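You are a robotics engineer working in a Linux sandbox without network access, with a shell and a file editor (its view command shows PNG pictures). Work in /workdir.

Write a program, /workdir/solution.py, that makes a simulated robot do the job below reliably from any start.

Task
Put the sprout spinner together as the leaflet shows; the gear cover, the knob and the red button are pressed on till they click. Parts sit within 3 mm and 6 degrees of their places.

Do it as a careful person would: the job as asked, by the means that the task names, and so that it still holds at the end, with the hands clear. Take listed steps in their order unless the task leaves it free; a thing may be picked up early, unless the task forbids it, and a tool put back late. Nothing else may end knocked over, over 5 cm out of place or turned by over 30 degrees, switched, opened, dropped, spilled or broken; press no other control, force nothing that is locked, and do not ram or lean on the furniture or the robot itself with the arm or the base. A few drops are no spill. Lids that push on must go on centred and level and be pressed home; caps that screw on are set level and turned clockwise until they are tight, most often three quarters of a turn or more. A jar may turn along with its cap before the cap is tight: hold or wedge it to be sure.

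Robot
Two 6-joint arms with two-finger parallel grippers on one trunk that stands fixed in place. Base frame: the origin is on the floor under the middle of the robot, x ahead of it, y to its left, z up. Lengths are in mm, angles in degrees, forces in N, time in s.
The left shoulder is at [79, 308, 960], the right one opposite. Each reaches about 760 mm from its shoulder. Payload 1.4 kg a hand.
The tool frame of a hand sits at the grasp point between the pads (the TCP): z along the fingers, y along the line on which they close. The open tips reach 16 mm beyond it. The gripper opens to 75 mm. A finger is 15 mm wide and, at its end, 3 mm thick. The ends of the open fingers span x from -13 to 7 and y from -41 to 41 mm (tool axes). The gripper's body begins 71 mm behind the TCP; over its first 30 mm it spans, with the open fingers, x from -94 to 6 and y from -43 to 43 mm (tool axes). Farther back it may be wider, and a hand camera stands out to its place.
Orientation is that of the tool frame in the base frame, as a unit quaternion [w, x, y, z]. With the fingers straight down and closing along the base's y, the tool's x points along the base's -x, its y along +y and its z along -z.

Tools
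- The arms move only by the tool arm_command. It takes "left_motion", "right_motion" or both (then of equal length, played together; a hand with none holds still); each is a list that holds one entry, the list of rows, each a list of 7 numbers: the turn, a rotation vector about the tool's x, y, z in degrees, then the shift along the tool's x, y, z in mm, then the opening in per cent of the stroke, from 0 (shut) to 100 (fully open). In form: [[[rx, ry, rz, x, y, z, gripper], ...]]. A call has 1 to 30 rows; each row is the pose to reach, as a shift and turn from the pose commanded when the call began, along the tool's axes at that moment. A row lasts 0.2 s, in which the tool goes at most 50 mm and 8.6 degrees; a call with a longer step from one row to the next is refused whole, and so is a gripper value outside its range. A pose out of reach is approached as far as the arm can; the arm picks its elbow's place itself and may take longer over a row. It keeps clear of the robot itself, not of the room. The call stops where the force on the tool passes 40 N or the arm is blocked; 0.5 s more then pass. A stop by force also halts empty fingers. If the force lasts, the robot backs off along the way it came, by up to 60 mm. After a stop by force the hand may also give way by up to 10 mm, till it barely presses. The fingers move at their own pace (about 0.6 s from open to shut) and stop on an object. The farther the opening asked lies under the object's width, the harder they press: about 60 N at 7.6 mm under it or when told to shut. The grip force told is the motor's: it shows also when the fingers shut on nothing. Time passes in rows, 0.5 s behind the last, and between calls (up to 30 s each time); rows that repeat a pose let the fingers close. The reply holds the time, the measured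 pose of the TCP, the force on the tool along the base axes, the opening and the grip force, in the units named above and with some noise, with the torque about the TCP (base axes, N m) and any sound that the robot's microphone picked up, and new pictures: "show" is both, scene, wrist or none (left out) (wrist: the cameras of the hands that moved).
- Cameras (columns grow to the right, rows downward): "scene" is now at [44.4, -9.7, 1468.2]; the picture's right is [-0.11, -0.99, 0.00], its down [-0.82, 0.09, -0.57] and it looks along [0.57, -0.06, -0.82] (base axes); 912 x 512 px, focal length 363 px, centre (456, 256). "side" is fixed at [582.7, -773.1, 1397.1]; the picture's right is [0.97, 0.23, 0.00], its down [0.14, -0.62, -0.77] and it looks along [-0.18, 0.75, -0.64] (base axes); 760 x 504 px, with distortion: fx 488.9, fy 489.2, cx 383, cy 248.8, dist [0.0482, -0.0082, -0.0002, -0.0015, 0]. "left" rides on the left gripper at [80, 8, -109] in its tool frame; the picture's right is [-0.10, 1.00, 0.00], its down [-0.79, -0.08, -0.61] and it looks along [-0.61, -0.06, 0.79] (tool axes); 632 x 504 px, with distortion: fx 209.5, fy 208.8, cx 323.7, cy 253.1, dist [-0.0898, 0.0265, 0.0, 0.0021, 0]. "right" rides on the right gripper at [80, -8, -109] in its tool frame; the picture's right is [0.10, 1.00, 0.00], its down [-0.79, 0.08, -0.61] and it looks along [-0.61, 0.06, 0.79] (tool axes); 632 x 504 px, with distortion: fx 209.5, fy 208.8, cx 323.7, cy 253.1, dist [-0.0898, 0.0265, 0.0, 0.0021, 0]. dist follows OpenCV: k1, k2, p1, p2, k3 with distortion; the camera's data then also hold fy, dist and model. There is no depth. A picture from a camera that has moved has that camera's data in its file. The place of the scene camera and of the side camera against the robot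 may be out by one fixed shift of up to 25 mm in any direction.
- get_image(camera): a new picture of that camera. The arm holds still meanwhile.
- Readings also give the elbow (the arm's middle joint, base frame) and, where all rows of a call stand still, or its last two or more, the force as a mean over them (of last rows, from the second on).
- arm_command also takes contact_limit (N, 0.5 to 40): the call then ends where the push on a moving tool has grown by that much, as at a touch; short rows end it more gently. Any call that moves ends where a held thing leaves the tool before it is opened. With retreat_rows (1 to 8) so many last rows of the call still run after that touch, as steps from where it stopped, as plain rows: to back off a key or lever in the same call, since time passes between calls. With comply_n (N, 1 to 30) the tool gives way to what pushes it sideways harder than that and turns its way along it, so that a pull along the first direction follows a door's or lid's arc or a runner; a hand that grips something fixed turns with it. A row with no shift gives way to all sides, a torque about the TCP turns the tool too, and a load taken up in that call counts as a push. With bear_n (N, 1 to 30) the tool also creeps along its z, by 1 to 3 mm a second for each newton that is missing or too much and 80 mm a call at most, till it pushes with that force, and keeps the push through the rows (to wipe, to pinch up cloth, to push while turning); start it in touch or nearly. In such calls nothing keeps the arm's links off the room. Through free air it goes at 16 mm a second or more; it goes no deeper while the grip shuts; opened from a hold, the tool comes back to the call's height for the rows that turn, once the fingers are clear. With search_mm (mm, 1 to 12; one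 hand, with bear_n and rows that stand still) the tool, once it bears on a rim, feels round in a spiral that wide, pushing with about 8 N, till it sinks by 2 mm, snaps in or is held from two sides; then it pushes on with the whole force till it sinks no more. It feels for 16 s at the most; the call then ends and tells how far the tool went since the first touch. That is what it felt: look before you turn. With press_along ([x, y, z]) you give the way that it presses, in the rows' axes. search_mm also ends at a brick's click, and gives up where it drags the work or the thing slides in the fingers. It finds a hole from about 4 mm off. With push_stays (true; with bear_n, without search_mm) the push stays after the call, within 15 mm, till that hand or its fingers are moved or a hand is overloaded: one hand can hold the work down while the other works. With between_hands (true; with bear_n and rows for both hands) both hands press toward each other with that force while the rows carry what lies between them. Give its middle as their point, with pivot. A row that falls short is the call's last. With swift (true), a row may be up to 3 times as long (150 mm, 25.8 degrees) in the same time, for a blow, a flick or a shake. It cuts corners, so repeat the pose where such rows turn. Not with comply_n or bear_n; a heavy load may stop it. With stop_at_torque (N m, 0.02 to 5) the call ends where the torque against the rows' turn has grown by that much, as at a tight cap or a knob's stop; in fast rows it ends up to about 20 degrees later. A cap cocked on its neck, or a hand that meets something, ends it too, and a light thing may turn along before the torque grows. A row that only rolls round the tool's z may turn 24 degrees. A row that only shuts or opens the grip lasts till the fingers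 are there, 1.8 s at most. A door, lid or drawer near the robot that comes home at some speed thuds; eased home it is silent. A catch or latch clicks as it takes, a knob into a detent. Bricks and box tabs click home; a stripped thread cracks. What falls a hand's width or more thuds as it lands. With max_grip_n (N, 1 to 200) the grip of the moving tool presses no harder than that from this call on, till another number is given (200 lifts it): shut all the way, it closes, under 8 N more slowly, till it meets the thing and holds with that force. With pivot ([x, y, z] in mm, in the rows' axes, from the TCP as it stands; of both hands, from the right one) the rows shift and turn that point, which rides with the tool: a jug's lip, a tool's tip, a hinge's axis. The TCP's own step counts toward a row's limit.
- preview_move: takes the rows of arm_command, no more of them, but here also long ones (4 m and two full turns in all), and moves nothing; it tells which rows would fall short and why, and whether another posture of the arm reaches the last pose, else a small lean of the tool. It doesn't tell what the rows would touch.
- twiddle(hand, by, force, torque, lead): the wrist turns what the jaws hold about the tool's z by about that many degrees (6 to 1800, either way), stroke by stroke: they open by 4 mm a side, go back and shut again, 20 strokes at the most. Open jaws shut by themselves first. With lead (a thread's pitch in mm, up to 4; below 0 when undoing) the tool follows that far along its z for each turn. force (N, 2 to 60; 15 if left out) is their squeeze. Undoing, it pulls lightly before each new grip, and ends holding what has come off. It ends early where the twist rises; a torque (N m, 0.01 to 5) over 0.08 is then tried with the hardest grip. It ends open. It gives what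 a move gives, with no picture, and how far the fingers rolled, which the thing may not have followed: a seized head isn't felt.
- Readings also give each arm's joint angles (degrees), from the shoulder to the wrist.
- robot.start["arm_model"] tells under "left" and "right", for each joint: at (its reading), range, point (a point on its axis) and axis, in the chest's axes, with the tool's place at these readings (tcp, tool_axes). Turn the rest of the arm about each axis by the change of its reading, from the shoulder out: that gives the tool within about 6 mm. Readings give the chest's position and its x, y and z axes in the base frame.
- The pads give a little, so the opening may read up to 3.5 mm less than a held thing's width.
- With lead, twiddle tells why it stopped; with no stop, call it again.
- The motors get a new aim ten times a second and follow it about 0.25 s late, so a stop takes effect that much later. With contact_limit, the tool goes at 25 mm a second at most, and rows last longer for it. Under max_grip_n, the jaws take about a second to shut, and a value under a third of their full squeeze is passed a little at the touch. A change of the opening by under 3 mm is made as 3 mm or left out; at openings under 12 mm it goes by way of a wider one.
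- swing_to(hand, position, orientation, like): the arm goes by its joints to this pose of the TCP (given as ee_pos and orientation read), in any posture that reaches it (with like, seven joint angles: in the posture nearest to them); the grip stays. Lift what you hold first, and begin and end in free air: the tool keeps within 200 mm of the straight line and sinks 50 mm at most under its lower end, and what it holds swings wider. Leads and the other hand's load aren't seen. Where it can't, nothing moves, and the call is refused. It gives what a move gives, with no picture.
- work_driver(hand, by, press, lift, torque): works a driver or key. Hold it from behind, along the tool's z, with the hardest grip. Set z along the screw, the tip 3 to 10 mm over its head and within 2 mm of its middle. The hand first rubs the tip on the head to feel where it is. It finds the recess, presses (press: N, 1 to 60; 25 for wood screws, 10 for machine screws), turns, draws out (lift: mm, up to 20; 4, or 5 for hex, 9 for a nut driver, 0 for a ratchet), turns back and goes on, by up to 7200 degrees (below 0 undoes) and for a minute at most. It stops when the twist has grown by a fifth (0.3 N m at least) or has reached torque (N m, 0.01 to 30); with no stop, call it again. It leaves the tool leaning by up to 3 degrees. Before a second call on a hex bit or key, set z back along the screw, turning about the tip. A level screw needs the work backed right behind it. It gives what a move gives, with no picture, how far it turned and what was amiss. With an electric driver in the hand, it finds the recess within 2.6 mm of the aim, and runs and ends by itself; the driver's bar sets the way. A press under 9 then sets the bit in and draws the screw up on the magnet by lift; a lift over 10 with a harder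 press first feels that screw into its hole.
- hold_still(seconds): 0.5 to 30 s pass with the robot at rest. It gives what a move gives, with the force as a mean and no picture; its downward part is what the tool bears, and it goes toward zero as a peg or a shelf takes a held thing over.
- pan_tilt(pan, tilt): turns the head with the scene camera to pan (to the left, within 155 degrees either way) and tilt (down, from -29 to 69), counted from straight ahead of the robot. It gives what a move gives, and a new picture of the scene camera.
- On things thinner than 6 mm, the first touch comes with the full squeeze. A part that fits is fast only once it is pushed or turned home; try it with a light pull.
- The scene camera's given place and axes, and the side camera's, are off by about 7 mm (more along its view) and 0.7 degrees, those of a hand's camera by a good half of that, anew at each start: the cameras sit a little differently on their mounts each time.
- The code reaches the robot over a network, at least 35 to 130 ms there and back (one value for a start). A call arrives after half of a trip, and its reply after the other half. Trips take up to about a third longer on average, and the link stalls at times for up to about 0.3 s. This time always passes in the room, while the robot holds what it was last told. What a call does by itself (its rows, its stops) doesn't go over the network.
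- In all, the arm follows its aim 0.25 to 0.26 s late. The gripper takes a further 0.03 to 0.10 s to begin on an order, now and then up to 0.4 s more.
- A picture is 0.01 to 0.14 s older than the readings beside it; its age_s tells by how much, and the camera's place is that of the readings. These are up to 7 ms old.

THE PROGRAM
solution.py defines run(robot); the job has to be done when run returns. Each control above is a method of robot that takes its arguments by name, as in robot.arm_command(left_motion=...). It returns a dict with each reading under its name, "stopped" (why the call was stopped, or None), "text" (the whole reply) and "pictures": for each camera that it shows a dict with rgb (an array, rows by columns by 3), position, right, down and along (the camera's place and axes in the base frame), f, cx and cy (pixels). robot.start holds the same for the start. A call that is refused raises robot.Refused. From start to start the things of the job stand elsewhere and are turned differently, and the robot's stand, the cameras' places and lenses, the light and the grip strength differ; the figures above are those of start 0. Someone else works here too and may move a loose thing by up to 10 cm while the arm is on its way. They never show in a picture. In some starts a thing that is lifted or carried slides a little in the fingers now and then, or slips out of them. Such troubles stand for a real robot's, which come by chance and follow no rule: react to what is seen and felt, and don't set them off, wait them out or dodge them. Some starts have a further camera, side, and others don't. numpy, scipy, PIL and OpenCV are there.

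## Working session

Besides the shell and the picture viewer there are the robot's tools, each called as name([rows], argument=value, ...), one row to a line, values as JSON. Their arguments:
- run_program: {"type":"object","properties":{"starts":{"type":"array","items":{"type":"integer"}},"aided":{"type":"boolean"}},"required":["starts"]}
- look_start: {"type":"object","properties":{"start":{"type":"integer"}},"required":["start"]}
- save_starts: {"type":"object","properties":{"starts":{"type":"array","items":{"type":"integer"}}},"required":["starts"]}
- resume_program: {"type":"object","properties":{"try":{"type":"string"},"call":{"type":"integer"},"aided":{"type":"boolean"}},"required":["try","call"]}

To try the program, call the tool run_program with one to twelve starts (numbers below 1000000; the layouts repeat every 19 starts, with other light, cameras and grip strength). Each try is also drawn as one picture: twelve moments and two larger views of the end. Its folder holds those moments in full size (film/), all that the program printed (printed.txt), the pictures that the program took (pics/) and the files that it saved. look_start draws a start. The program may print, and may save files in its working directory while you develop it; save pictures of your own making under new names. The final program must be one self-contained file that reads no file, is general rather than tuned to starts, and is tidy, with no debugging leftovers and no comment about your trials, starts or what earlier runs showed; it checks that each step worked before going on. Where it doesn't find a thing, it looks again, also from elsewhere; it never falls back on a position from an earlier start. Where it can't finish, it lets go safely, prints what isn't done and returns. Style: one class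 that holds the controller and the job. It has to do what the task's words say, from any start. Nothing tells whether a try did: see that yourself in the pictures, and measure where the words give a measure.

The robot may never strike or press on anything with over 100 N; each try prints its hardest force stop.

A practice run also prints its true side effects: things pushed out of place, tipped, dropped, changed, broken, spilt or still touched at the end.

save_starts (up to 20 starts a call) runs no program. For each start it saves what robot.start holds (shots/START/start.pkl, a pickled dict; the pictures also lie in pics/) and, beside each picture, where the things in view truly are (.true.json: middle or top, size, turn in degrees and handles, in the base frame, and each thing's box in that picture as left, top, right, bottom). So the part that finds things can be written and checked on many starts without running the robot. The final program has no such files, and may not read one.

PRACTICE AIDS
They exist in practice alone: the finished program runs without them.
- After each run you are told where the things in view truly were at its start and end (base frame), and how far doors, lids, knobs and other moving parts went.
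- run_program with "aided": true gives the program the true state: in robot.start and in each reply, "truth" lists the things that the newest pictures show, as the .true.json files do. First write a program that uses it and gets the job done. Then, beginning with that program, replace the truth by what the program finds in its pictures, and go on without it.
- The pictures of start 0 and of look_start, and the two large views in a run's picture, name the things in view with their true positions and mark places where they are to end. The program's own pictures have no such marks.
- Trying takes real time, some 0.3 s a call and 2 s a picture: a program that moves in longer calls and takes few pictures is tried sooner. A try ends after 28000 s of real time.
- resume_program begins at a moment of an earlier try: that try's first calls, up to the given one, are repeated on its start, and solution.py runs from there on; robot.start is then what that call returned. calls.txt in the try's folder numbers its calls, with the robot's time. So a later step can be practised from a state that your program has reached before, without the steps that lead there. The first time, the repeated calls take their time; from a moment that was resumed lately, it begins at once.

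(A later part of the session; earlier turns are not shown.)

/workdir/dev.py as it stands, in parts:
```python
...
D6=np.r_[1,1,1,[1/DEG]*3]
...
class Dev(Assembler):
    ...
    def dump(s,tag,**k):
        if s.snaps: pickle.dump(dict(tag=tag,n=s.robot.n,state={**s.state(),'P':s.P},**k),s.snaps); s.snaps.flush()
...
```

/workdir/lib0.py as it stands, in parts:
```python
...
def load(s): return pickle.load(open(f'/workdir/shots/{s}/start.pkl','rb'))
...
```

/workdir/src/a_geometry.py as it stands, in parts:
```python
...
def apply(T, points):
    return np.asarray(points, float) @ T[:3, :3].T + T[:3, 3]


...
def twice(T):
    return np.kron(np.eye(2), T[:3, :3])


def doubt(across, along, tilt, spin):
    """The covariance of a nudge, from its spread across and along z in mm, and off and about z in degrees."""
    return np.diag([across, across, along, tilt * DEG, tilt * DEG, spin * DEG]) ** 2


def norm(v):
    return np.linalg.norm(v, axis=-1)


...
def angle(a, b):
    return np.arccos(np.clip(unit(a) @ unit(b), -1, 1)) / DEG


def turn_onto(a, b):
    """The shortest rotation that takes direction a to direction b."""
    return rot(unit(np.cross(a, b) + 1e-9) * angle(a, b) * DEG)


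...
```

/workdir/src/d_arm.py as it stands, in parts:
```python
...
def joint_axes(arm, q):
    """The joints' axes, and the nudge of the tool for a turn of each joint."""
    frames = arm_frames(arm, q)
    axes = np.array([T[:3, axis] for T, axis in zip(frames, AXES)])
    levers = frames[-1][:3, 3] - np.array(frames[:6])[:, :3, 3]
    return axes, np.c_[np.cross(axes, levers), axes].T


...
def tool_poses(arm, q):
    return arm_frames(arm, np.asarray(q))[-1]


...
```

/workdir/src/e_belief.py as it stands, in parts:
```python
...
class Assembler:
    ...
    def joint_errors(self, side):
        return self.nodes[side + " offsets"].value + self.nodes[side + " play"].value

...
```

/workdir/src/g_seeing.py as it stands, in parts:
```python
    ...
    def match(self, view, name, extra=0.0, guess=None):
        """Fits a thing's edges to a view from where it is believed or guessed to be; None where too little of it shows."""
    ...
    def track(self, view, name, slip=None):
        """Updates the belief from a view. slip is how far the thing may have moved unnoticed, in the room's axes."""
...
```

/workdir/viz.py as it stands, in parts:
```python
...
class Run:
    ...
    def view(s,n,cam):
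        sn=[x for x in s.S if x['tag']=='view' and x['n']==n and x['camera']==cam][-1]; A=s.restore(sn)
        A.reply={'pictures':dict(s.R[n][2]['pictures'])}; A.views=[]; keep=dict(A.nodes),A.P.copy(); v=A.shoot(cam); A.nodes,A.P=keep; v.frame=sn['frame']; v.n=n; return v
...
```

```bash
cd /workdir && cat > t29.py <<'E'
from viz import *
import re,collections,glob
res=collections.defaultdict(list)
for f in sys.argv[1:]:
    r=Run(f'runs/015_start{f}'); V=[x for x in r.S if x['tag']=='view' and x['camera']!='scene' and x['n']>14]
    for sn in V:
        v=r.view(sn['n'],sn['camera']); A=r.A; A.track(v,'board'); held=A.arms[sn['camera']].held
        for name in A.known:
            T=A.at(name,v.frame); c=apply(T,A.parts[name].centre)
            if norm(c)>230 or angle(c,UP)>45: continue
            sight=turn_onto(UP,c).T; ax=twice(sight.T); g=A.match(v,name,ax@doubt(1.5,5,1.5,2)@ax.T)
            if not g or g.quality<.25: continue
            d=sight@(apply(g.T,A.parts[name].centre)-c)
            kind='held' if held==name else 'placed' if name in A.placed else 'table'
            res[name,kind,'load' if held and held!=name else 'near' if norm(c)<125 else ''].append(np.r_[d,norm(c)])
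pickle.dump(dict(res),open('v/res%s.pkl'%sys.argv[1],'wb'))
E
python t29.py 5 10 19 & python t29.py 7 14 21; wait; cat > t30.py <<'E'
import pickle,numpy as np
a=pickle.load(open('v/res5.pkl','rb')); b=pickle.load(open('v/res7.pkl','rb')); np.set_printoptions(precision=1,suppress=True)
for k in sorted(set(a)|set(b)):
    X=np.array(a.get(k,[])+b.get(k,[]))
    if len(X)>5: print('%-26s n%3d med'%(' '.join(k),len(X)),np.median(X,0),'mad',1.5*np.median(abs(X-np.median(X,0)),0)[:3])
E
python t30.py
```

```text
basket held                n 23 med [ -0.    0.   -0.6 137.5] mad [0.1 0.2 0.3]
basket placed load         n  9 med [ -0.5  -1.    1.  184.9] mad [0.6 0.2 2.7]
basket table               n 20 med [ -0.2  -0.2  -2.  159.1] mad [1.5 0.9 1.2]
bowl held                  n 12 med [ -0.    0.1   0.2 182.6] mad [0.3 0.2 0.7]
bowl table                 n 34 med [  0.1   0.4  -0.9 198. ] mad [0.7 0.7 0.8]
bowl table load            n 96 med [ -0.3   0.2  -0.4 192.6] mad [0.6 0.6 1.2]
button table               n  9 med [  0.3   1.5   3.7 181.4] mad [1.  0.5 3.8]
button table near          n  8 med [ 0.9  0.3  0.3 76.3] mad [0.6 0.5 0.7]
crank held                 n 23 med [  0.    0.2   0.3 139.6] mad [0.1 0.1 0.2]
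crank table                n 27 med [ -0.2   0.1   0.4 155.9] mad [0.8 0.9 0.8]
crank table load           n  9 med [ -0.4  -0.2   0.3 145.4] mad [0.3 1.3 2.4]
crank table near           n  9 med [-0.2  0.3 -0.5 87.7] mad [0.7 0.9 0.7]
gear cover held            n 28 med [ -0.    0.2  -0.3 151.4] mad [0.2 0.2 0.8]
gear cover placed load     n 21 med [  0.6   0.7  -3.3 177.4] mad [0.6 1.4 1. ]
gear cover table           n 30 med [  0.    0.2   0.3 147.2] mad [1.5 0.8 1.7]
gear cover table near      n  8 med [ -0.9   0.2  -0.  112.7] mad [1.2 0.6 1.4]
knob table                 n 22 med [  0.8  -0.1   0.2 180. ] mad [1.3 1.5 2.2]
knob table load            n  6 med [  0.    2.2   1.3 159.3] mad [0.5 0.7 1.8]
knob table near            n  8 med [ 0.5  0.1 -0.7 65.5] mad [0.8 1.  0.5]
large gear held            n 17 med [ -0.   -0.2   1.  146.8] mad [0.3 0.2 0.7]
large gear table           n 32 med [ -0.2   0.1   0.6 152.3] mad [1.4 0.7 1. ]
large gear table load      n  8 med [ -0.1   0.4  -0.6 131.6] mad [1.  1.  2.2]
large gear table near      n 28 med [ 0.5  0.2  0.8 84.8] mad [0.9 0.7 1.4]
lid held                   n 30 med [  0.1  -0.   -0.2 165.3] mad [0.2 0.2 0.8]
lid placed load            n 62 med [  0.1  -0.1  -1.2 165.4] mad [0.6 0.7 0.8]
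lid placed near            n 12 med [  0.3   0.1  -0.6 118. ] mad [1.1 0.6 0.8]
lid table                  n 35 med [ -0.    0.2  -2.  188.3] mad [1.3 0.7 0.9]
plate held                 n 25 med [ -0.1   0.   -0.3 153.1] mad [0.1 0.4 0.7]
plate table                n 31 med [  0.4   0.2  -0.3 161. ] mad [1.1 0.4 0.9]
plate table near           n 13 med [ 0.6  0.6  0.2 87.2] mad [1.2 0.3 0.3]
small gear held            n 20 med [ -0.    0.2   0.5 151.3] mad [0.1 0.3 1.5]
small gear placed load     n  8 med [ -0.2  -0.6   0.9 165. ] mad [0.8 0.8 1. ]
small gear table           n 29 med [  0.5   0.    1.8 167.4] mad [0.9 1.  2.4]
small gear table near      n  8 med [ 0.3 -0.3  0.2 69.4] mad [0.5 0.4 1.1]
```

```bash
cd /workdir && cat > t31.py <<'E'
from viz import *
out=[]
for f in sys.argv[1:]:
    r=Run(f'runs/015_start{f}'); V=[x for x in r.S if x['tag']=='view' and x['camera']!='scene' and x['n']>14]
    for sn in V:
        side=sn['camera']; v=r.view(sn['n'],side); A=r.A; arm=A.arms[side]; fits={}
        for name in ['board',*A.known]:
            if name==arm.held or (name!='board' and (A.parts[name].radius<45 or norm(A.at(name,v.frame)[:3,3])>260)): continue
            g=A.match(v,name,doubt(1.5,2,.6,.6))
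            if g and g.good and g.quality>.3: fits[name]=(g.T,g.told,A.at(name),g.quality)
        out.append(dict(s=int(f),n=sn['n'],side=side,q=arm.q,aim=arm.aim,held=arm.held,force=arm.force,fits=fits,cam=A.at(side+' camera'),tool=A.at(side),err=A.joint_errors(side),base=A.nodes[side+' base'].value,mount=A.nodes[side+' camera'].value,arm=arm,placed=list(A.placed)))
pickle.dump(out,open('v/obs%s.pkl'%sys.argv[1],'wb'))
E
python t31.py 5 10 19 & python t31.py 7 14 21; wait; cat > t32.py <<'E'
from viz import *
O=pickle.load(open('v/obs5.pkl','rb'))+pickle.load(open('v/obs7.pkl','rb')); np.set_printoptions(precision=2,suppress=True,linewidth=170)
rows=[]
for a,b in zip(O,O[1:]):
    if a['s']!=b['s'] or a['side']!=b['side'] or abs(a['q']-b['q']).max()>12*DEG: continue
    for name in ('lid','bowl','plate'):
        if name in a['fits'] and name in b['fits']: break
    else: continue
    cam=lambda o:a['base']@tool_poses(o['arm'],o['q']+a['err'])@a['mount']
    W=cam(a)@a['fits'][name][0]; d=gap(b['fits'][name][0],inv(cam(b))@W)   # in cam frame
    true=W@inv(b['fits'][name][0])@inv(a['mount']); pred=cam(b)@inv(a['mount'])
    tip=gap(true,pred); J=joint_axes(b['arm'],b['q']+a['err'])[1]
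    rows.append((a,b,name,tip,np.linalg.solve(J,tip)/DEG,(b['q']-a['q'])/DEG,(b['aim']-b['q'])/DEG-(a['aim']-a['q'])/DEG))
print(len(rows)); T=np.array([r[3]*D6 for r in rows]); print('tip sd',T.std(0),'mad',1.5*np.median(abs(T),0))
E=np.array([r[4] for r in rows]); Q=np.array([r[5] for r in rows]); L=np.array([r[6] for r in rows]); print('joint mad',1.5*np.median(abs(E),0))
X=np.array([(joint_axes(r[1]['arm'],r[1]['q'])[1]*r[6]*DEG)[:3] for r in rows]).reshape(-1,6); y=T[:,:3].ravel(); w=np.ones(len(y))
for i in range(5): c=np.linalg.solve(X.T@(X*w[:,None])+np.eye(6)*.5,X.T@(y*w)); w=1/(1+(y-X@c)**2/.5)
print('coef on lag change',c,'mad after',1.5*np.median(abs((y-X@c).reshape(-1,3)),0))
for r in rows:
    if r[2]=='lid' and r[0]['s'] in(5,7) and r[1]['held'] and 'gear' in r[1]['held']: print(r[0]['s'],r[0]['n'],r[1]['n'],(r[3]*D6).round(1),'lag',r[6].round(1))
E
python t32.py
```

```text
113
tip sd [1.88 3.22 0.87 0.19 0.25 2.5 ] mad [0.45 0.58 0.52 0.13 0.11 0.17]
joint mad [0.12 0.16 0.29 0.27 0.15 0.15]
coef on lag change [-0.53 -0.06 -0.05 -0.07 -0.08 -0.05] mad after [0.41 0.61 0.34]
5 171 173 [-0.9  1.   0.3 -0.1 -0.1  0.1] lag [-0.1  0.2 -0.2  0.2 -0.2 -0.4]
5 173 178 [ 0.2 -0.5  0.7  0.1  0.1  0.1] lag [ 0.   0.8  0.7 -1.  -0.1  0.2]
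5 194 198 [-1.5  1.6 -0.  -0.1  0.1 -0.1] lag [-0.2 -0.1 -0.3  0.7 -0.3 -0. ]
5 198 203 [ 0.5 -0.4  0.9  0.  -0.   0.2] lag [ 0.1  0.7  0.6 -1.1 -0.1  0.2]
5 220 227 [ 0.3  0.4  0.  -0.  -0.  -0. ] lag [ 0.   0.2 -1.   0.8  0.2  0. ]
5 227 232 [-0.3 -0.2  0.5  0.   0.  -0.1] lag [ 0.1  0.7  0.2 -0.2 -0.   0.2]
5 232 237 [ 0.1 -0.7  0.2 -0.   0.2 -0.4] lag [-0.1 -0.2  0.7 -0.8 -0.5 -0.1]
7 181 184 [-0.9  1.9  0.3  0.2 -0.1  0.1] lag [-0.4  0.1 -0.6  0.4 -0.9 -0.2]
7 184 189 [-0.2 -0.4 -0.4  0.1 -0.   0.1] lag [ 0.  -0.4  0.4 -0.3  0.1 -0.2]
7 189 195 [-0.2 -0.2  0.9 -0.2  0.1  0.1] lag [ 0.1  1.1  0.2 -0.6  0.5 -0. ]
7 212 215 [-0.7  1.4  0.3 -0.1  0.   0. ] lag [-0.2 -0.3 -0.1  0.2 -0.3  0.1]
7 215 219 [-0.1  0.2 -0.1  0.1 -0.   0.2] lag [ 0.  -0.2  0.   0.  -0.  -0.5]
7 219 225 [ 0.6 -0.7  0.6 -0.1  0.   0.1] lag [ 0.1  0.6  1.  -1.2  0.   0.2]
7 243 246 [ 0.2 -0.2  0.  -0.1 -0.1  0.1] lag [-0.  -0.5  0.2 -0.2  0.  -0.4]
7 246 252 [-0.3 -0.3  1.   0.1  0.  -0.1] lag [ 0.1  0.9  0.3 -0.1 -0.   0.3]
```

```bash
cd /workdir && wc -l src/*.py && cat src/a_geometry.py src/b_parts.py
```

```text
  270 src/a_geometry.py
  151 src/b_parts.py
  276 src/c_vision.py
   90 src/d_arm.py
  112 src/e_belief.py
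  160 src/f_motion.py
  233 src/g_seeing.py
  134 src/h_planning.py
  312 src/i_job.py
 1738 total
"""Puts the sprout spinner together in the order of its leaflet."""
from itertools import product
from types import SimpleNamespace as Record

import cv2
import numpy as np
from scipy.ndimage import grey_erosion
from scipy.optimize import minimize
from scipy.spatial import ConvexHull
from scipy.spatial.transform import Rotation
from scipy.special import expit

cv2.setNumThreads(1)

# ---------------------------------------------------------------- poses (4 x 4, mm)

UP = np.array([0.0, 0.0, 1.0])
DEG = np.pi / 180
FAR = 28.0


def rot(vector):
    return cv2.Rodrigues(np.asarray(vector, float))[0]


def rotvec(R):
    return Rotation.from_matrix(R[:3, :3]).as_rotvec()


def rz(degrees):
    return rot([0, 0, degrees * DEG])


def pose(R=np.eye(3), p=(0, 0, 0)):
    T = np.eye(4)
    T[:3, :3], T[:3, 3] = R[:3, :3], p
    return T


def shift(x=0.0, y=0.0, z=0.0):
    return pose(p=(x, y, z))


def inv(T):
    return pose(T[:3, :3].T, -T[:3, :3].T @ T[:3, 3])


def apply(T, points):
    return np.asarray(points, float) @ T[:3, :3].T + T[:3, 3]


def nudge(T, d):
    """T shifted by d[:3] and turned about its own origin by d[3:], both in the outer axes."""
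    return pose(rot(d[3:]) @ T[:3, :3], T[:3, 3] + d[:3])


def gap(A, B):
    """The nudge that takes B to A."""
    return np.r_[A[:3, 3] - B[:3, 3], rotvec(A[:3, :3] @ B[:3, :3].T)]


def carry(lever):
    """Turns the nudge of a body into that of a point at this lever."""
    return np.block([[np.eye(3), -skew(lever)], [np.zeros((3, 3)), np.eye(3)]])


def twice(T):
    return np.kron(np.eye(2), T[:3, :3])


def doubt(across, along, tilt, spin):
    """The covariance of a nudge, from its spread across and along z in mm, and off and about z in degrees."""
    return np.diag([across, across, along, tilt * DEG, tilt * DEG, spin * DEG]) ** 2


def norm(v):
    return np.linalg.norm(v, axis=-1)


def unit(v):
    v = np.asarray(v, float)
    return v / (norm(v)[..., None] + 1e-12)


def skew(v):
    return np.array([[0, -v[2], v[1]], [v[2], 0, -v[0]], [-v[1], v[0], 0]])


def square_up(M):
    u, _, v = np.linalg.svd(M)
    return u @ v


def wrap(degrees, period=360.0):
    return (degrees + period / 2) % period - period / 2


def heading(v):
    return np.arctan2(v[1], v[0]) / DEG


def angle(a, b):
    return np.arccos(np.clip(unit(a) @ unit(b), -1, 1)) / DEG


def turn_onto(a, b):
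    """The shortest rotation that takes direction a to direction b."""
    return rot(unit(np.cross(a, b) + 1e-9) * angle(a, b) * DEG)


# ---------------------------------------------------------------- solids and their edges


def lathe(profile, at=(0, 0), cut=False):
    """A counter-clockwise (radius, height) outline turned about an upright axis."""
    return Record(kind="lathe", outline=list(profile), at=np.array([*at, 0.0]), cut=cut)


def rod(r, z0, z1, at=(0, 0), bevel=0.0, cut=False):
    top = [(r, z1 - bevel), (r - bevel, z1)] if bevel else [(r, z1)]
    return lathe([(0, z0), (r, z0), *top, (0, z1)], at, cut)


def box(x0, x1, y0, y1, z0, z1, cut=False):
    return hull(list(product((x0, x1), (y0, y1), (z0, z1))), cut)


def cube(side, z0, z1, cut=False):
    return box(-side / 2, side / 2, -side / 2, side / 2, z0, z1, cut)


def slab(x, y, radius, z0, z1):
    """A box of these half sizes with round upright corners."""
    corners = list(product((radius - x, x - radius), (radius - y, y - radius)))
    return [box(-x, x, radius - y, y - radius, z0, z1), box(radius - x, x - radius, -y, y, z0, z1),
            *[rod(radius, z0, z1, at) for at in corners]]


def cog(teeth, root, tip, root_width, tip_width, z0, z1, roof, phase=0.0):
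    """A gear wheel whose teeth end in a roof above and below."""
    tooth = [(r, side * share * width / 2, z) for r, width in ((root - 0.5, root_width), (tip, tip_width)) for side in (-1, 1)
             for share, z in ((0.25, z0), (1, z0 + roof), (1, z1 - roof), (0.25, z1))]
    return [rod(root, z0, z1)] + [hull(tooth @ rz(phase + 360 * k / teeth).T) for k in range(teeth)]


def peg(*levels):
    """A square shaft from its (side, height) levels."""
    return hull([(x * side / 2, y * side / 2, z) for side, z in levels for x in (-1, 1) for y in (-1, 1)])


def hull(points, cut=False):
    convex = ConvexHull(points)
    planes = convex.equations
    edges = [np.intersect1d(convex.simplices[a], convex.simplices[b]) for a, near in enumerate(convex.neighbors)
             for b in near if a < b and planes[a, :3] @ planes[b, :3] < 0.995]
    return Record(kind="hull", edges=convex.points[np.array(edges)], planes=np.unique(planes.round(6), axis=0), cut=cut)


def sides(outline):
    return zip(outline, outline[1:] + outline[:1])


def in_outline(outline, x, y):
    inside = np.zeros(np.broadcast(x, y).shape, bool)
    for (a, b), (c, d) in sides(outline):
        if b != d:
            inside ^= ((b > y) != (d > y)) & (x < a + (y - b) * (c - a) / (d - b))
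    return inside


def in_solids(solids, x, y, z):
    inside = np.zeros(np.broadcast(x, y, z).shape, bool)
    for s in solids:
        if s.kind == "lathe":
            here = in_outline(s.outline, np.hypot(x - s.at[0], y - s.at[1]) + 1e-6, z)
        else:
            here = np.ones_like(inside)
            for a, b, c, d in s.planes:
                here &= a * x + b * y + c * z + d <= 0
        inside = inside & ~here if s.cut else inside | here
    return inside


def edge_points(solids, step):
    """Points and tangents along all edges, wider apart on large ones, and the cones that show an outline."""
    def count(length, size):
        return max(1, int(length / (step * (1 + size / 90))))

    P, T, cones = [np.zeros((0, 3))], [np.zeros((0, 3))], []
    for s in solids:
        if s.kind == "lathe":
            for (r, z), (r1, z1) in sides(s.outline):
                if r > 0:
                    n = count(2 * np.pi * r, 2 * r)
                    t = (np.arange(n) + 0.5) * 2 * np.pi / n
                    P.append(s.at + np.c_[r * np.cos(t), r * np.sin(t), np.full(n, z)])
                    T.append(np.c_[-np.sin(t), np.cos(t), 0 * t])
                if r + r1 > 0 and z1 > z and not s.cut:
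                    cones.append((s.at, r, z, r1, z1, count(z1 - z, z1 - z)))
        else:
            for u, v in s.edges:
                n = count(norm(v - u), norm(v - u))
                P.append(u + np.outer((np.arange(n) + 0.5) / n, v - u))
                T.append(np.tile(unit(v - u), (n, 1)))
    return np.vstack(P), np.vstack(T), cones


def make_grid(solids, cell, border):
    corners = edge_points(solids, 1.0)[0]
    low = corners.min(0) - border
    steps = [np.arange(a, b + cell, cell, dtype=np.float32) for a, b in zip(low, corners.max(0) + border)]
    return Record(grid=in_solids(solids, *np.ix_(*steps)), low=low, high=np.array([s[-1] for s in steps]), cell=cell)


def make_field(solids, cell):
    """The distance from a body, for each cell near it."""
    field = make_grid(solids, cell, FAR + cell / 2)
    squares, steps = np.where(field.grid, np.float32(0), np.float32(1e4)), np.arange(-int(FAR / cell), int(FAR / cell) + 1)
    for shape in ((-1, 1, 1), (1, -1, 1), (1, 1, -1)):
        squares = grey_erosion(squares, structure=-steps.reshape(shape) ** 2, mode="nearest")
    field.grid = np.minimum(cell * (np.sqrt(squares) - 0.5), 2 * FAR).astype(np.float16)
    return field


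def make_shape(solids, colour, cell, marks=None, shading=0.45):
    """A body as filled cells, with the sharp edges of all or the marked solids and the faces that meet at each."""
    P, T, cones = edge_points(marks or solids, 1.3)
    across = unit(np.cross(T, [0.31, 0.53, 0.79]))
    t = (np.arange(36) + 0.3) * np.pi / 18
    ring = across[:, None] * np.cos(t)[:, None] + np.cross(T, across)[:, None] * np.sin(t)[:, None]
    filled = in_solids(solids, *np.moveaxis(P[:, None] + 0.25 * ring, -1, 0))
    share = filled.mean(1)
    keep = (share > 0.05) & (share < 0.9) & (abs(share - 0.5) > 0.04)
    N = -unit((ring * filled[..., None]).sum(1))
    return Record(P=P[keep], T=T[keep], N=N[keep], bend=np.pi * (0.5 - share[keep]), cones=cones,
                  colour=np.array(colour, float), shading=shading, **vars(make_grid(solids, cell, 2 * cell)))


def contours(shape, eye):
    """Sharp edges and outlines of round faces as seen from eye: points, tangents, outward normals, bends."""
    P, T, N, bend = [shape.P], [shape.T], [shape.N], [shape.bend]
    for at, r0, z0, r1, z1, n in shape.cones:
        e, slope, f = eye - at, (r1 - r0) / (z1 - z0), (np.arange(n) + 0.5) / n
        cosine = (r0 + slope * (e[2] - z0)) / max(np.hypot(*e[:2]), 1e-6)
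        for side in (-1, 1):
            t = np.arctan2(e[1], e[0]) + side * np.arccos(np.clip(cosine, -1, 1))
            out = np.array([np.cos(t), np.sin(t), 0])
            P.append(at + np.outer(r0 + f * (r1 - r0), out) + np.outer(z0 + f * (z1 - z0), UP))
            T.append(np.tile(unit(out * slope + UP), (n, 1)))
            N.append(np.tile(unit(out - slope * UP) * (1 if abs(cosine) < 1 else -1), (n, 1)))
            bend.append(np.full(n, 0.3))
    return np.vstack(P), np.vstack(T), np.vstack(N), np.concatenate(bend)


def value_at(shape, X):
    i = np.clip(np.rint((X - shape.low) / shape.cell).astype(np.int32), 0, np.array(shape.grid.shape) - 1)
    return shape.grid[i[..., 0], i[..., 1], i[..., 2]]


def first_hit(shape, A, B):
    """The share of each way from A to B at which it enters the shape; inf where it doesn't."""
    D = np.where(abs(B - A) < 1e-9, 1e-9, B - A)
    a, b = (shape.low - A) / D, (shape.high - A) / D
    t0, t1 = np.maximum(np.minimum(a, b).max(1), 0), np.minimum(np.maximum(a, b).min(1), 1)
    near, hit = t1 > t0, np.full(len(A), np.inf)
    if near.any():
        n = int(np.clip(((t1 - t0) * norm(D))[near].max() / (2.5 * shape.cell), 4, 90))
        t = t0[near, None] + (t1 - t0)[near, None] * np.linspace(0, 1, n) ** 1.3
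        hit[near] = np.where(value_at(shape, A[near, None] + t[..., None] * D[near, None]), t, np.inf).min(1)
    return hit


# ---------------------------------------------------------------- the parts (origin: the middle of the foot)

WHITE, TABLE, WOOD, BLACK = (185, 185, 183), (170, 170, 165), (155, 118, 78), (30, 30, 30)
COLOURS = {"white": WHITE, "green": (85, 135, 25), "yellow": (170, 122, 15), "red": (160, 16, 14), "grey": (60, 62, 68)}
BOARD = np.array([150.0, 400.0, 16.0])
RING = lathe([(5.6, 0), (13.8, 0), (13.8, 15.6), (5.6, 15.6)], at=(-85, -130))
PAD = np.array([0.5, 0, 10])
HOLD = [("tool", float, (4, 4)), ("width", float), ("opening", float), ("cost", float)]
SMALL_PITCH, LARGE_PITCH = 360 / 10, 360 / 22


def grips(face, width, gaps, spins, across=(1, 0, 0), x=0.0, cost=0.0, spare=14.0):
    """Tool poses that pinch a part from every side along an upright line, the tips a gap short of the face's far end."""
    y = unit(across)
    line, found = unit(UP - y * y[2]), []
    for side, pitch, short in product((-1, 1), range(0, 360, 10), gaps):
        z = rot(y * pitch * DEG) @ -line
        R, from_above = np.c_[np.cross(side * y, z), side * y, z], z @ line < 1e-6
        lowest = 6 * abs(z @ line) + 6.5 * abs(R[:, 0] @ line)
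        pad = x * np.eye(3)[0] + line * (face[0] + short + lowest if from_above else face[1] - short - lowest)
        found += [(pose(rz(spin)) @ pose(R, pad - R @ PAD), width, min(width + spare, 75.0), cost + 0.25 * (short - gaps[0]))
                  for spin in spins]
    return found


def make_part(solids, tint, cell, holds, spot, keys=(), clear=(), symmetry=None, shading=0.45):
    """spot: radius, height and length of its patch of colour; keys: (solids, turns) that tell how it is turned."""
    shape = make_shape(solids, COLOURS[tint], cell, shading=shading)
    cloud = edge_points([*solids, *clear], 2.5)[0]
    filled = np.argwhere(shape.grid)
    centre = (shape.low + shape.high) / 2
    return Record(shape=shape, tint=tint, holds=np.array(holds, HOLD), spot=spot, symmetry=symmetry, centre=centre, cloud=cloud,
                  radius=norm(cloud - centre).max(), hull=cloud[ConvexHull(cloud).vertices],
                  inner=shape.low + cell * filled[np.random.RandomState(0).randint(len(filled), size=200)],
                  field=make_field([*solids, *clear], 1.5 if cell > 0.55 else 1.0),
                  keys=[(make_shape(solids, COLOURS[tint], cell, marks), spins) for marks, spins in keys])


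def make_parts():
    half, whole = range(0, 180, 15), range(0, 360, 15)
    lugs = [solid for s in (-1, 1) for solid in (box(s * 74.4, s * 97, -12, 12, 72.3, 75.8),
                                                 rod(2.9, 75.8, 86.8, (s * 86.3, 0), bevel=1.3))]
    ears = [solid for s in (-1, 1) for solid in (box(s * 73, s * 86, -7.1, 7.1, 0, 4), rod(9.9, 0, 4, (s * 86, 0)),
                                                 rod(3.4, 0, 4, (s * 86, 0), cut=True))]
    posts = [rod(3.75, 4, 14.2, (32, 0), bevel=0.7), rod(3.8, 4, 11.2, (-46.4, 0), bevel=0.7),
             *[box(-12, 43.4, s * 29.6, s * 32.2, 4, 8.1) for s in (-1, 1)]]
    socket = cube(8.9, 9, 19, cut=True)
    small_teeth, small_shaft = cog(10, 7.8, 11.9, 3.6, 1.1, 12.7, 21, 1), peg((5.6, 0), (8, 1.3), (8, 7.4))
    large_teeth, large_shaft = cog(22, 19.5, 24, 3.2, 0.7, 0, 8, 1.2, LARGE_PITCH / 2), peg((10, 19.6), (10, 28.5), (8, 30))
    cover_hole = rod(8, 12, 15, (10, 0), cut=True)
    return {
        "bowl": make_part(
            [rod(64, 0, 2.7), rod(14, 2.7, 6.8), rod(5, 6.8, 18, bevel=1.5), *lugs], "white", 0.8,
            grips((52, 76), 3, (2, 9), whole, across=(1, 0, -0.145), x=62.5, spare=20), (62, 3),
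            keys=[(lugs, range(-90, 90, 4))], clear=[lathe([(61, 3), (64, 0), (75, 76), (72, 76)])], symmetry=180),
        "basket": make_part(
            [lathe([(5.2, 0), (49.7, 0), (62, 53.8), (58.8, 53.8), (46.8, 3.9), (9, 3.9), (9, 12.9), (5.2, 12.9)])], "green", 0.8,
            grips((3.9, 12.9), 18, (2, 3.2), half), (62, 35, 26)),
        "plate": make_part(
            [lathe([(0, 0), (58.5, 0), (58.5, 6), (63, 6), (63, 9), (11, 9), (11, 19), (0, 19)]), socket],
            "grey", 0.6, grips((9, 19), 22, (2.2, 3.5), half), (60, 8),
            keys=[([socket], range(-45, 45, 5))], symmetry=90),
        "lid": make_part(
            [lathe([(6.9, 0), (75, 0), (75, 14.8), (71.9, 14.8), (71.9, 3.9), (6.9, 3.9)]), *ears, *posts], "white", 0.5,
            grips((4, 15), 3, (2.2,), whole, x=73.5, spare=16), (73, 8),
            keys=[(ears + posts, range(-180, 180, 4))], symmetry=360),
        "small gear": make_part(
            [*small_teeth, rod(5.9, 7.4, 12.7), small_shaft], "yellow", 0.25,
            grips((12.7, 21), 22.8, (0.9,), range(18, 180, 36)), (11, 16),
            keys=[(small_teeth, range(-18, 18, 4)), ([small_shaft], SMALL_PITCH * np.arange(-2, 3))], symmetry=180),
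        "large gear": make_part(
            [*large_teeth, rod(6.9, 7.6, 19.6), large_shaft, rod(4, 0, 11, cut=True)], "yellow", 0.3,
            grips((7.6, 19.6), 14, (2.2, 4), half), (22, 8),
            keys=[(large_teeth, range(-8, 8, 2)), ([large_shaft], LARGE_PITCH * np.arange(-5, 6))], symmetry=180),
        "gear cover": make_part(
            [*slab(39.9, 28.9, 5.8, 0, 13.2), box(-39.9, 39.9, -28.8, 28.8, 13.2, 14.7), box(-36, 36, -25, 25, 0, 13, cut=True),
             cover_hole], "green", 0.4,
            grips((0, 15), 58, (7,), (90,), spare=17), (30, 12, 22),
            keys=[([cover_hole], (0, 180))], symmetry=360, shading=0.08),
        "crank": make_part(
            [rod(12, 0, 11.1), box(0, 44, -6.8, 6.8, 5.1, 11), rod(10, 5.1, 11, (44, 0)),
             rod(3.9, 11, 23, (44, 0), bevel=1.1), cube(10.6, 0, 11.1, cut=True)], "grey", 0.3,
            grips((0, 11), 24, (2.2, 4), range(45, 136, 15))
            + grips((0, 11), 13.6, (2.2, 4), (0,), across=(0, 1, 0), x=22, cost=1), (10, 9, 44), symmetry=360),
        "knob": make_part(
            [lathe([(4, 0), (8.5, 0), (11, 12.2), (11.5, 21.4), (7.2, 26), (0, 26), (0, 12), (4, 12)])], "green", 0.3,
            grips((6, 26), 23, (4, 8), half), (11, 14), shading=0.08),
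        "button": make_part(
            [lathe([(4, 0), (10, 0), (10, 12.5), (6, 14.4), (0, 15), (0, 9), (4, 9)])], "red", 0.3,
            grips((0, 15), 20, (2.5, 4.5), half), (9, 8), shading=0.08),
    }


def seat(on, at, entry, twist=0, click=False):
    """Where a part belongs on another, how far above that it first meets it, and how far it may have to be twisted."""
    return Record(on=on, T=shift(*at), entry=entry, twist=twist, click=click)


SQUARES = {"plate": (19, 30), "small gear": (8, 60), "large gear": (28, 30)}
SEATS = {
    "basket": seat("bowl", (0, 0, 7), 11),
    "plate": seat("bowl", (0, 0, 55), 6),
    "lid": seat("bowl", (0, 0, 76), 11),
    "small gear": seat("lid", (0, 0, -8.4), 7, twist=24),
    "large gear": seat("lid", (32, 0, 4), 10, twist=10),
    "gear cover": seat("lid", (22, 0, 4), 17, click=True),
    "crank": seat("large gear", (0, 0, 19.6), 10.4, twist=14),
    "knob": seat("crank", (44, 0, 11), 12, click=True),
    "button": seat("lid", (-46.4, 0, 4), 7.2, click=True),
}


# ---------------------------------------------------------------- the hand (tool frame)

FINGER = [(16, -6, 3), (8, -11, 4), (0, -18, 5), (-14, -30, 7.6), (-37, -50, 17), (-60, -70, 28)]


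def finger_shape(side):
    """A finger as it hides things, from its rows of height, front edge and thickness."""
    rows = [[(x, side * y, z + 1.5) for x in (front - 1.5, 8.5) for y in (-0.8, thick + 1.5)] for z, front, thick in FINGER]
    return Record(corners=np.vstack(rows), **vars(make_shape([hull(a + b) for a, b in zip(rows, rows[1:])], BLACK, 0.8)))


def hand_cloud(opening):
    """Points on the hand and wrist, each with the room that it needs."""
    heights, fronts, thicks = np.array(FINGER[::-1], float).T
    points = []
    for z in (16, 13.5, 11, 8, 5, 1.5, -2, -6, -10, -15, -20, -26, -32, -39, -46, -53, -60):
        front, thick, room = np.interp(z, heights, fronts), np.interp(z, heights, thicks), np.clip((4 - z) / 16, 0, 4)
        points += [(x, side * (opening / 2 + y), z, room)
                   for x in np.linspace(front, 7, 5) for y in (0.3, thick) for side in (-1, 1)]
    points += [(x, y, z, 7) for x in np.linspace(-94, 6, 7) for y in np.linspace(-43, 43, 6) for z in (-68, -100)]
    points += [(-44 + 42 * np.cos(t), 42 * np.sin(t), z, 10) for t in np.arange(10) * np.pi / 5 for z in (-130, -165, -200)]
    points += [(x, 0, -124, 14) for x in (10, 28, 46, 64)] + [(88, y, -120, 25) for y in (-8, 8)]
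    return np.array(points)


def finger_edges(opening):
    """The fingers' outline as the hand's own camera sees it against a wall, each line with the finger on its right."""
    tip, knee, root = (6.1, 2.86, 13.46), (6.3, 7.59, -13.76), (6.6, 19.2, -42)
    rear, front, far = (5, 0.3, 14), (-7.7, -0.05, 11.5), (-50.25, 2.44, -36.9)
    P, tangent = [], []
    for a, b, n in ((knee, tip, 16), (root, knee, 16), (front, far, 16), (rear, front, 3), (tip, rear, 2)):
        for side in (-1, 1):
            u, v = (np.add([a, b], (0, opening / 2, 0)) * (1, side, 1))[::-side]
            P.append(u + np.outer(np.linspace(0.12, 0.88, n), v - u))
            tangent += [unit(v - u)] * n
    return Record(P=np.vstack(P), tangent=np.array(tangent), filters=np.full((len(tangent), 3), -0.2),
                  trust=np.full(len(tangent), 2.0))
```

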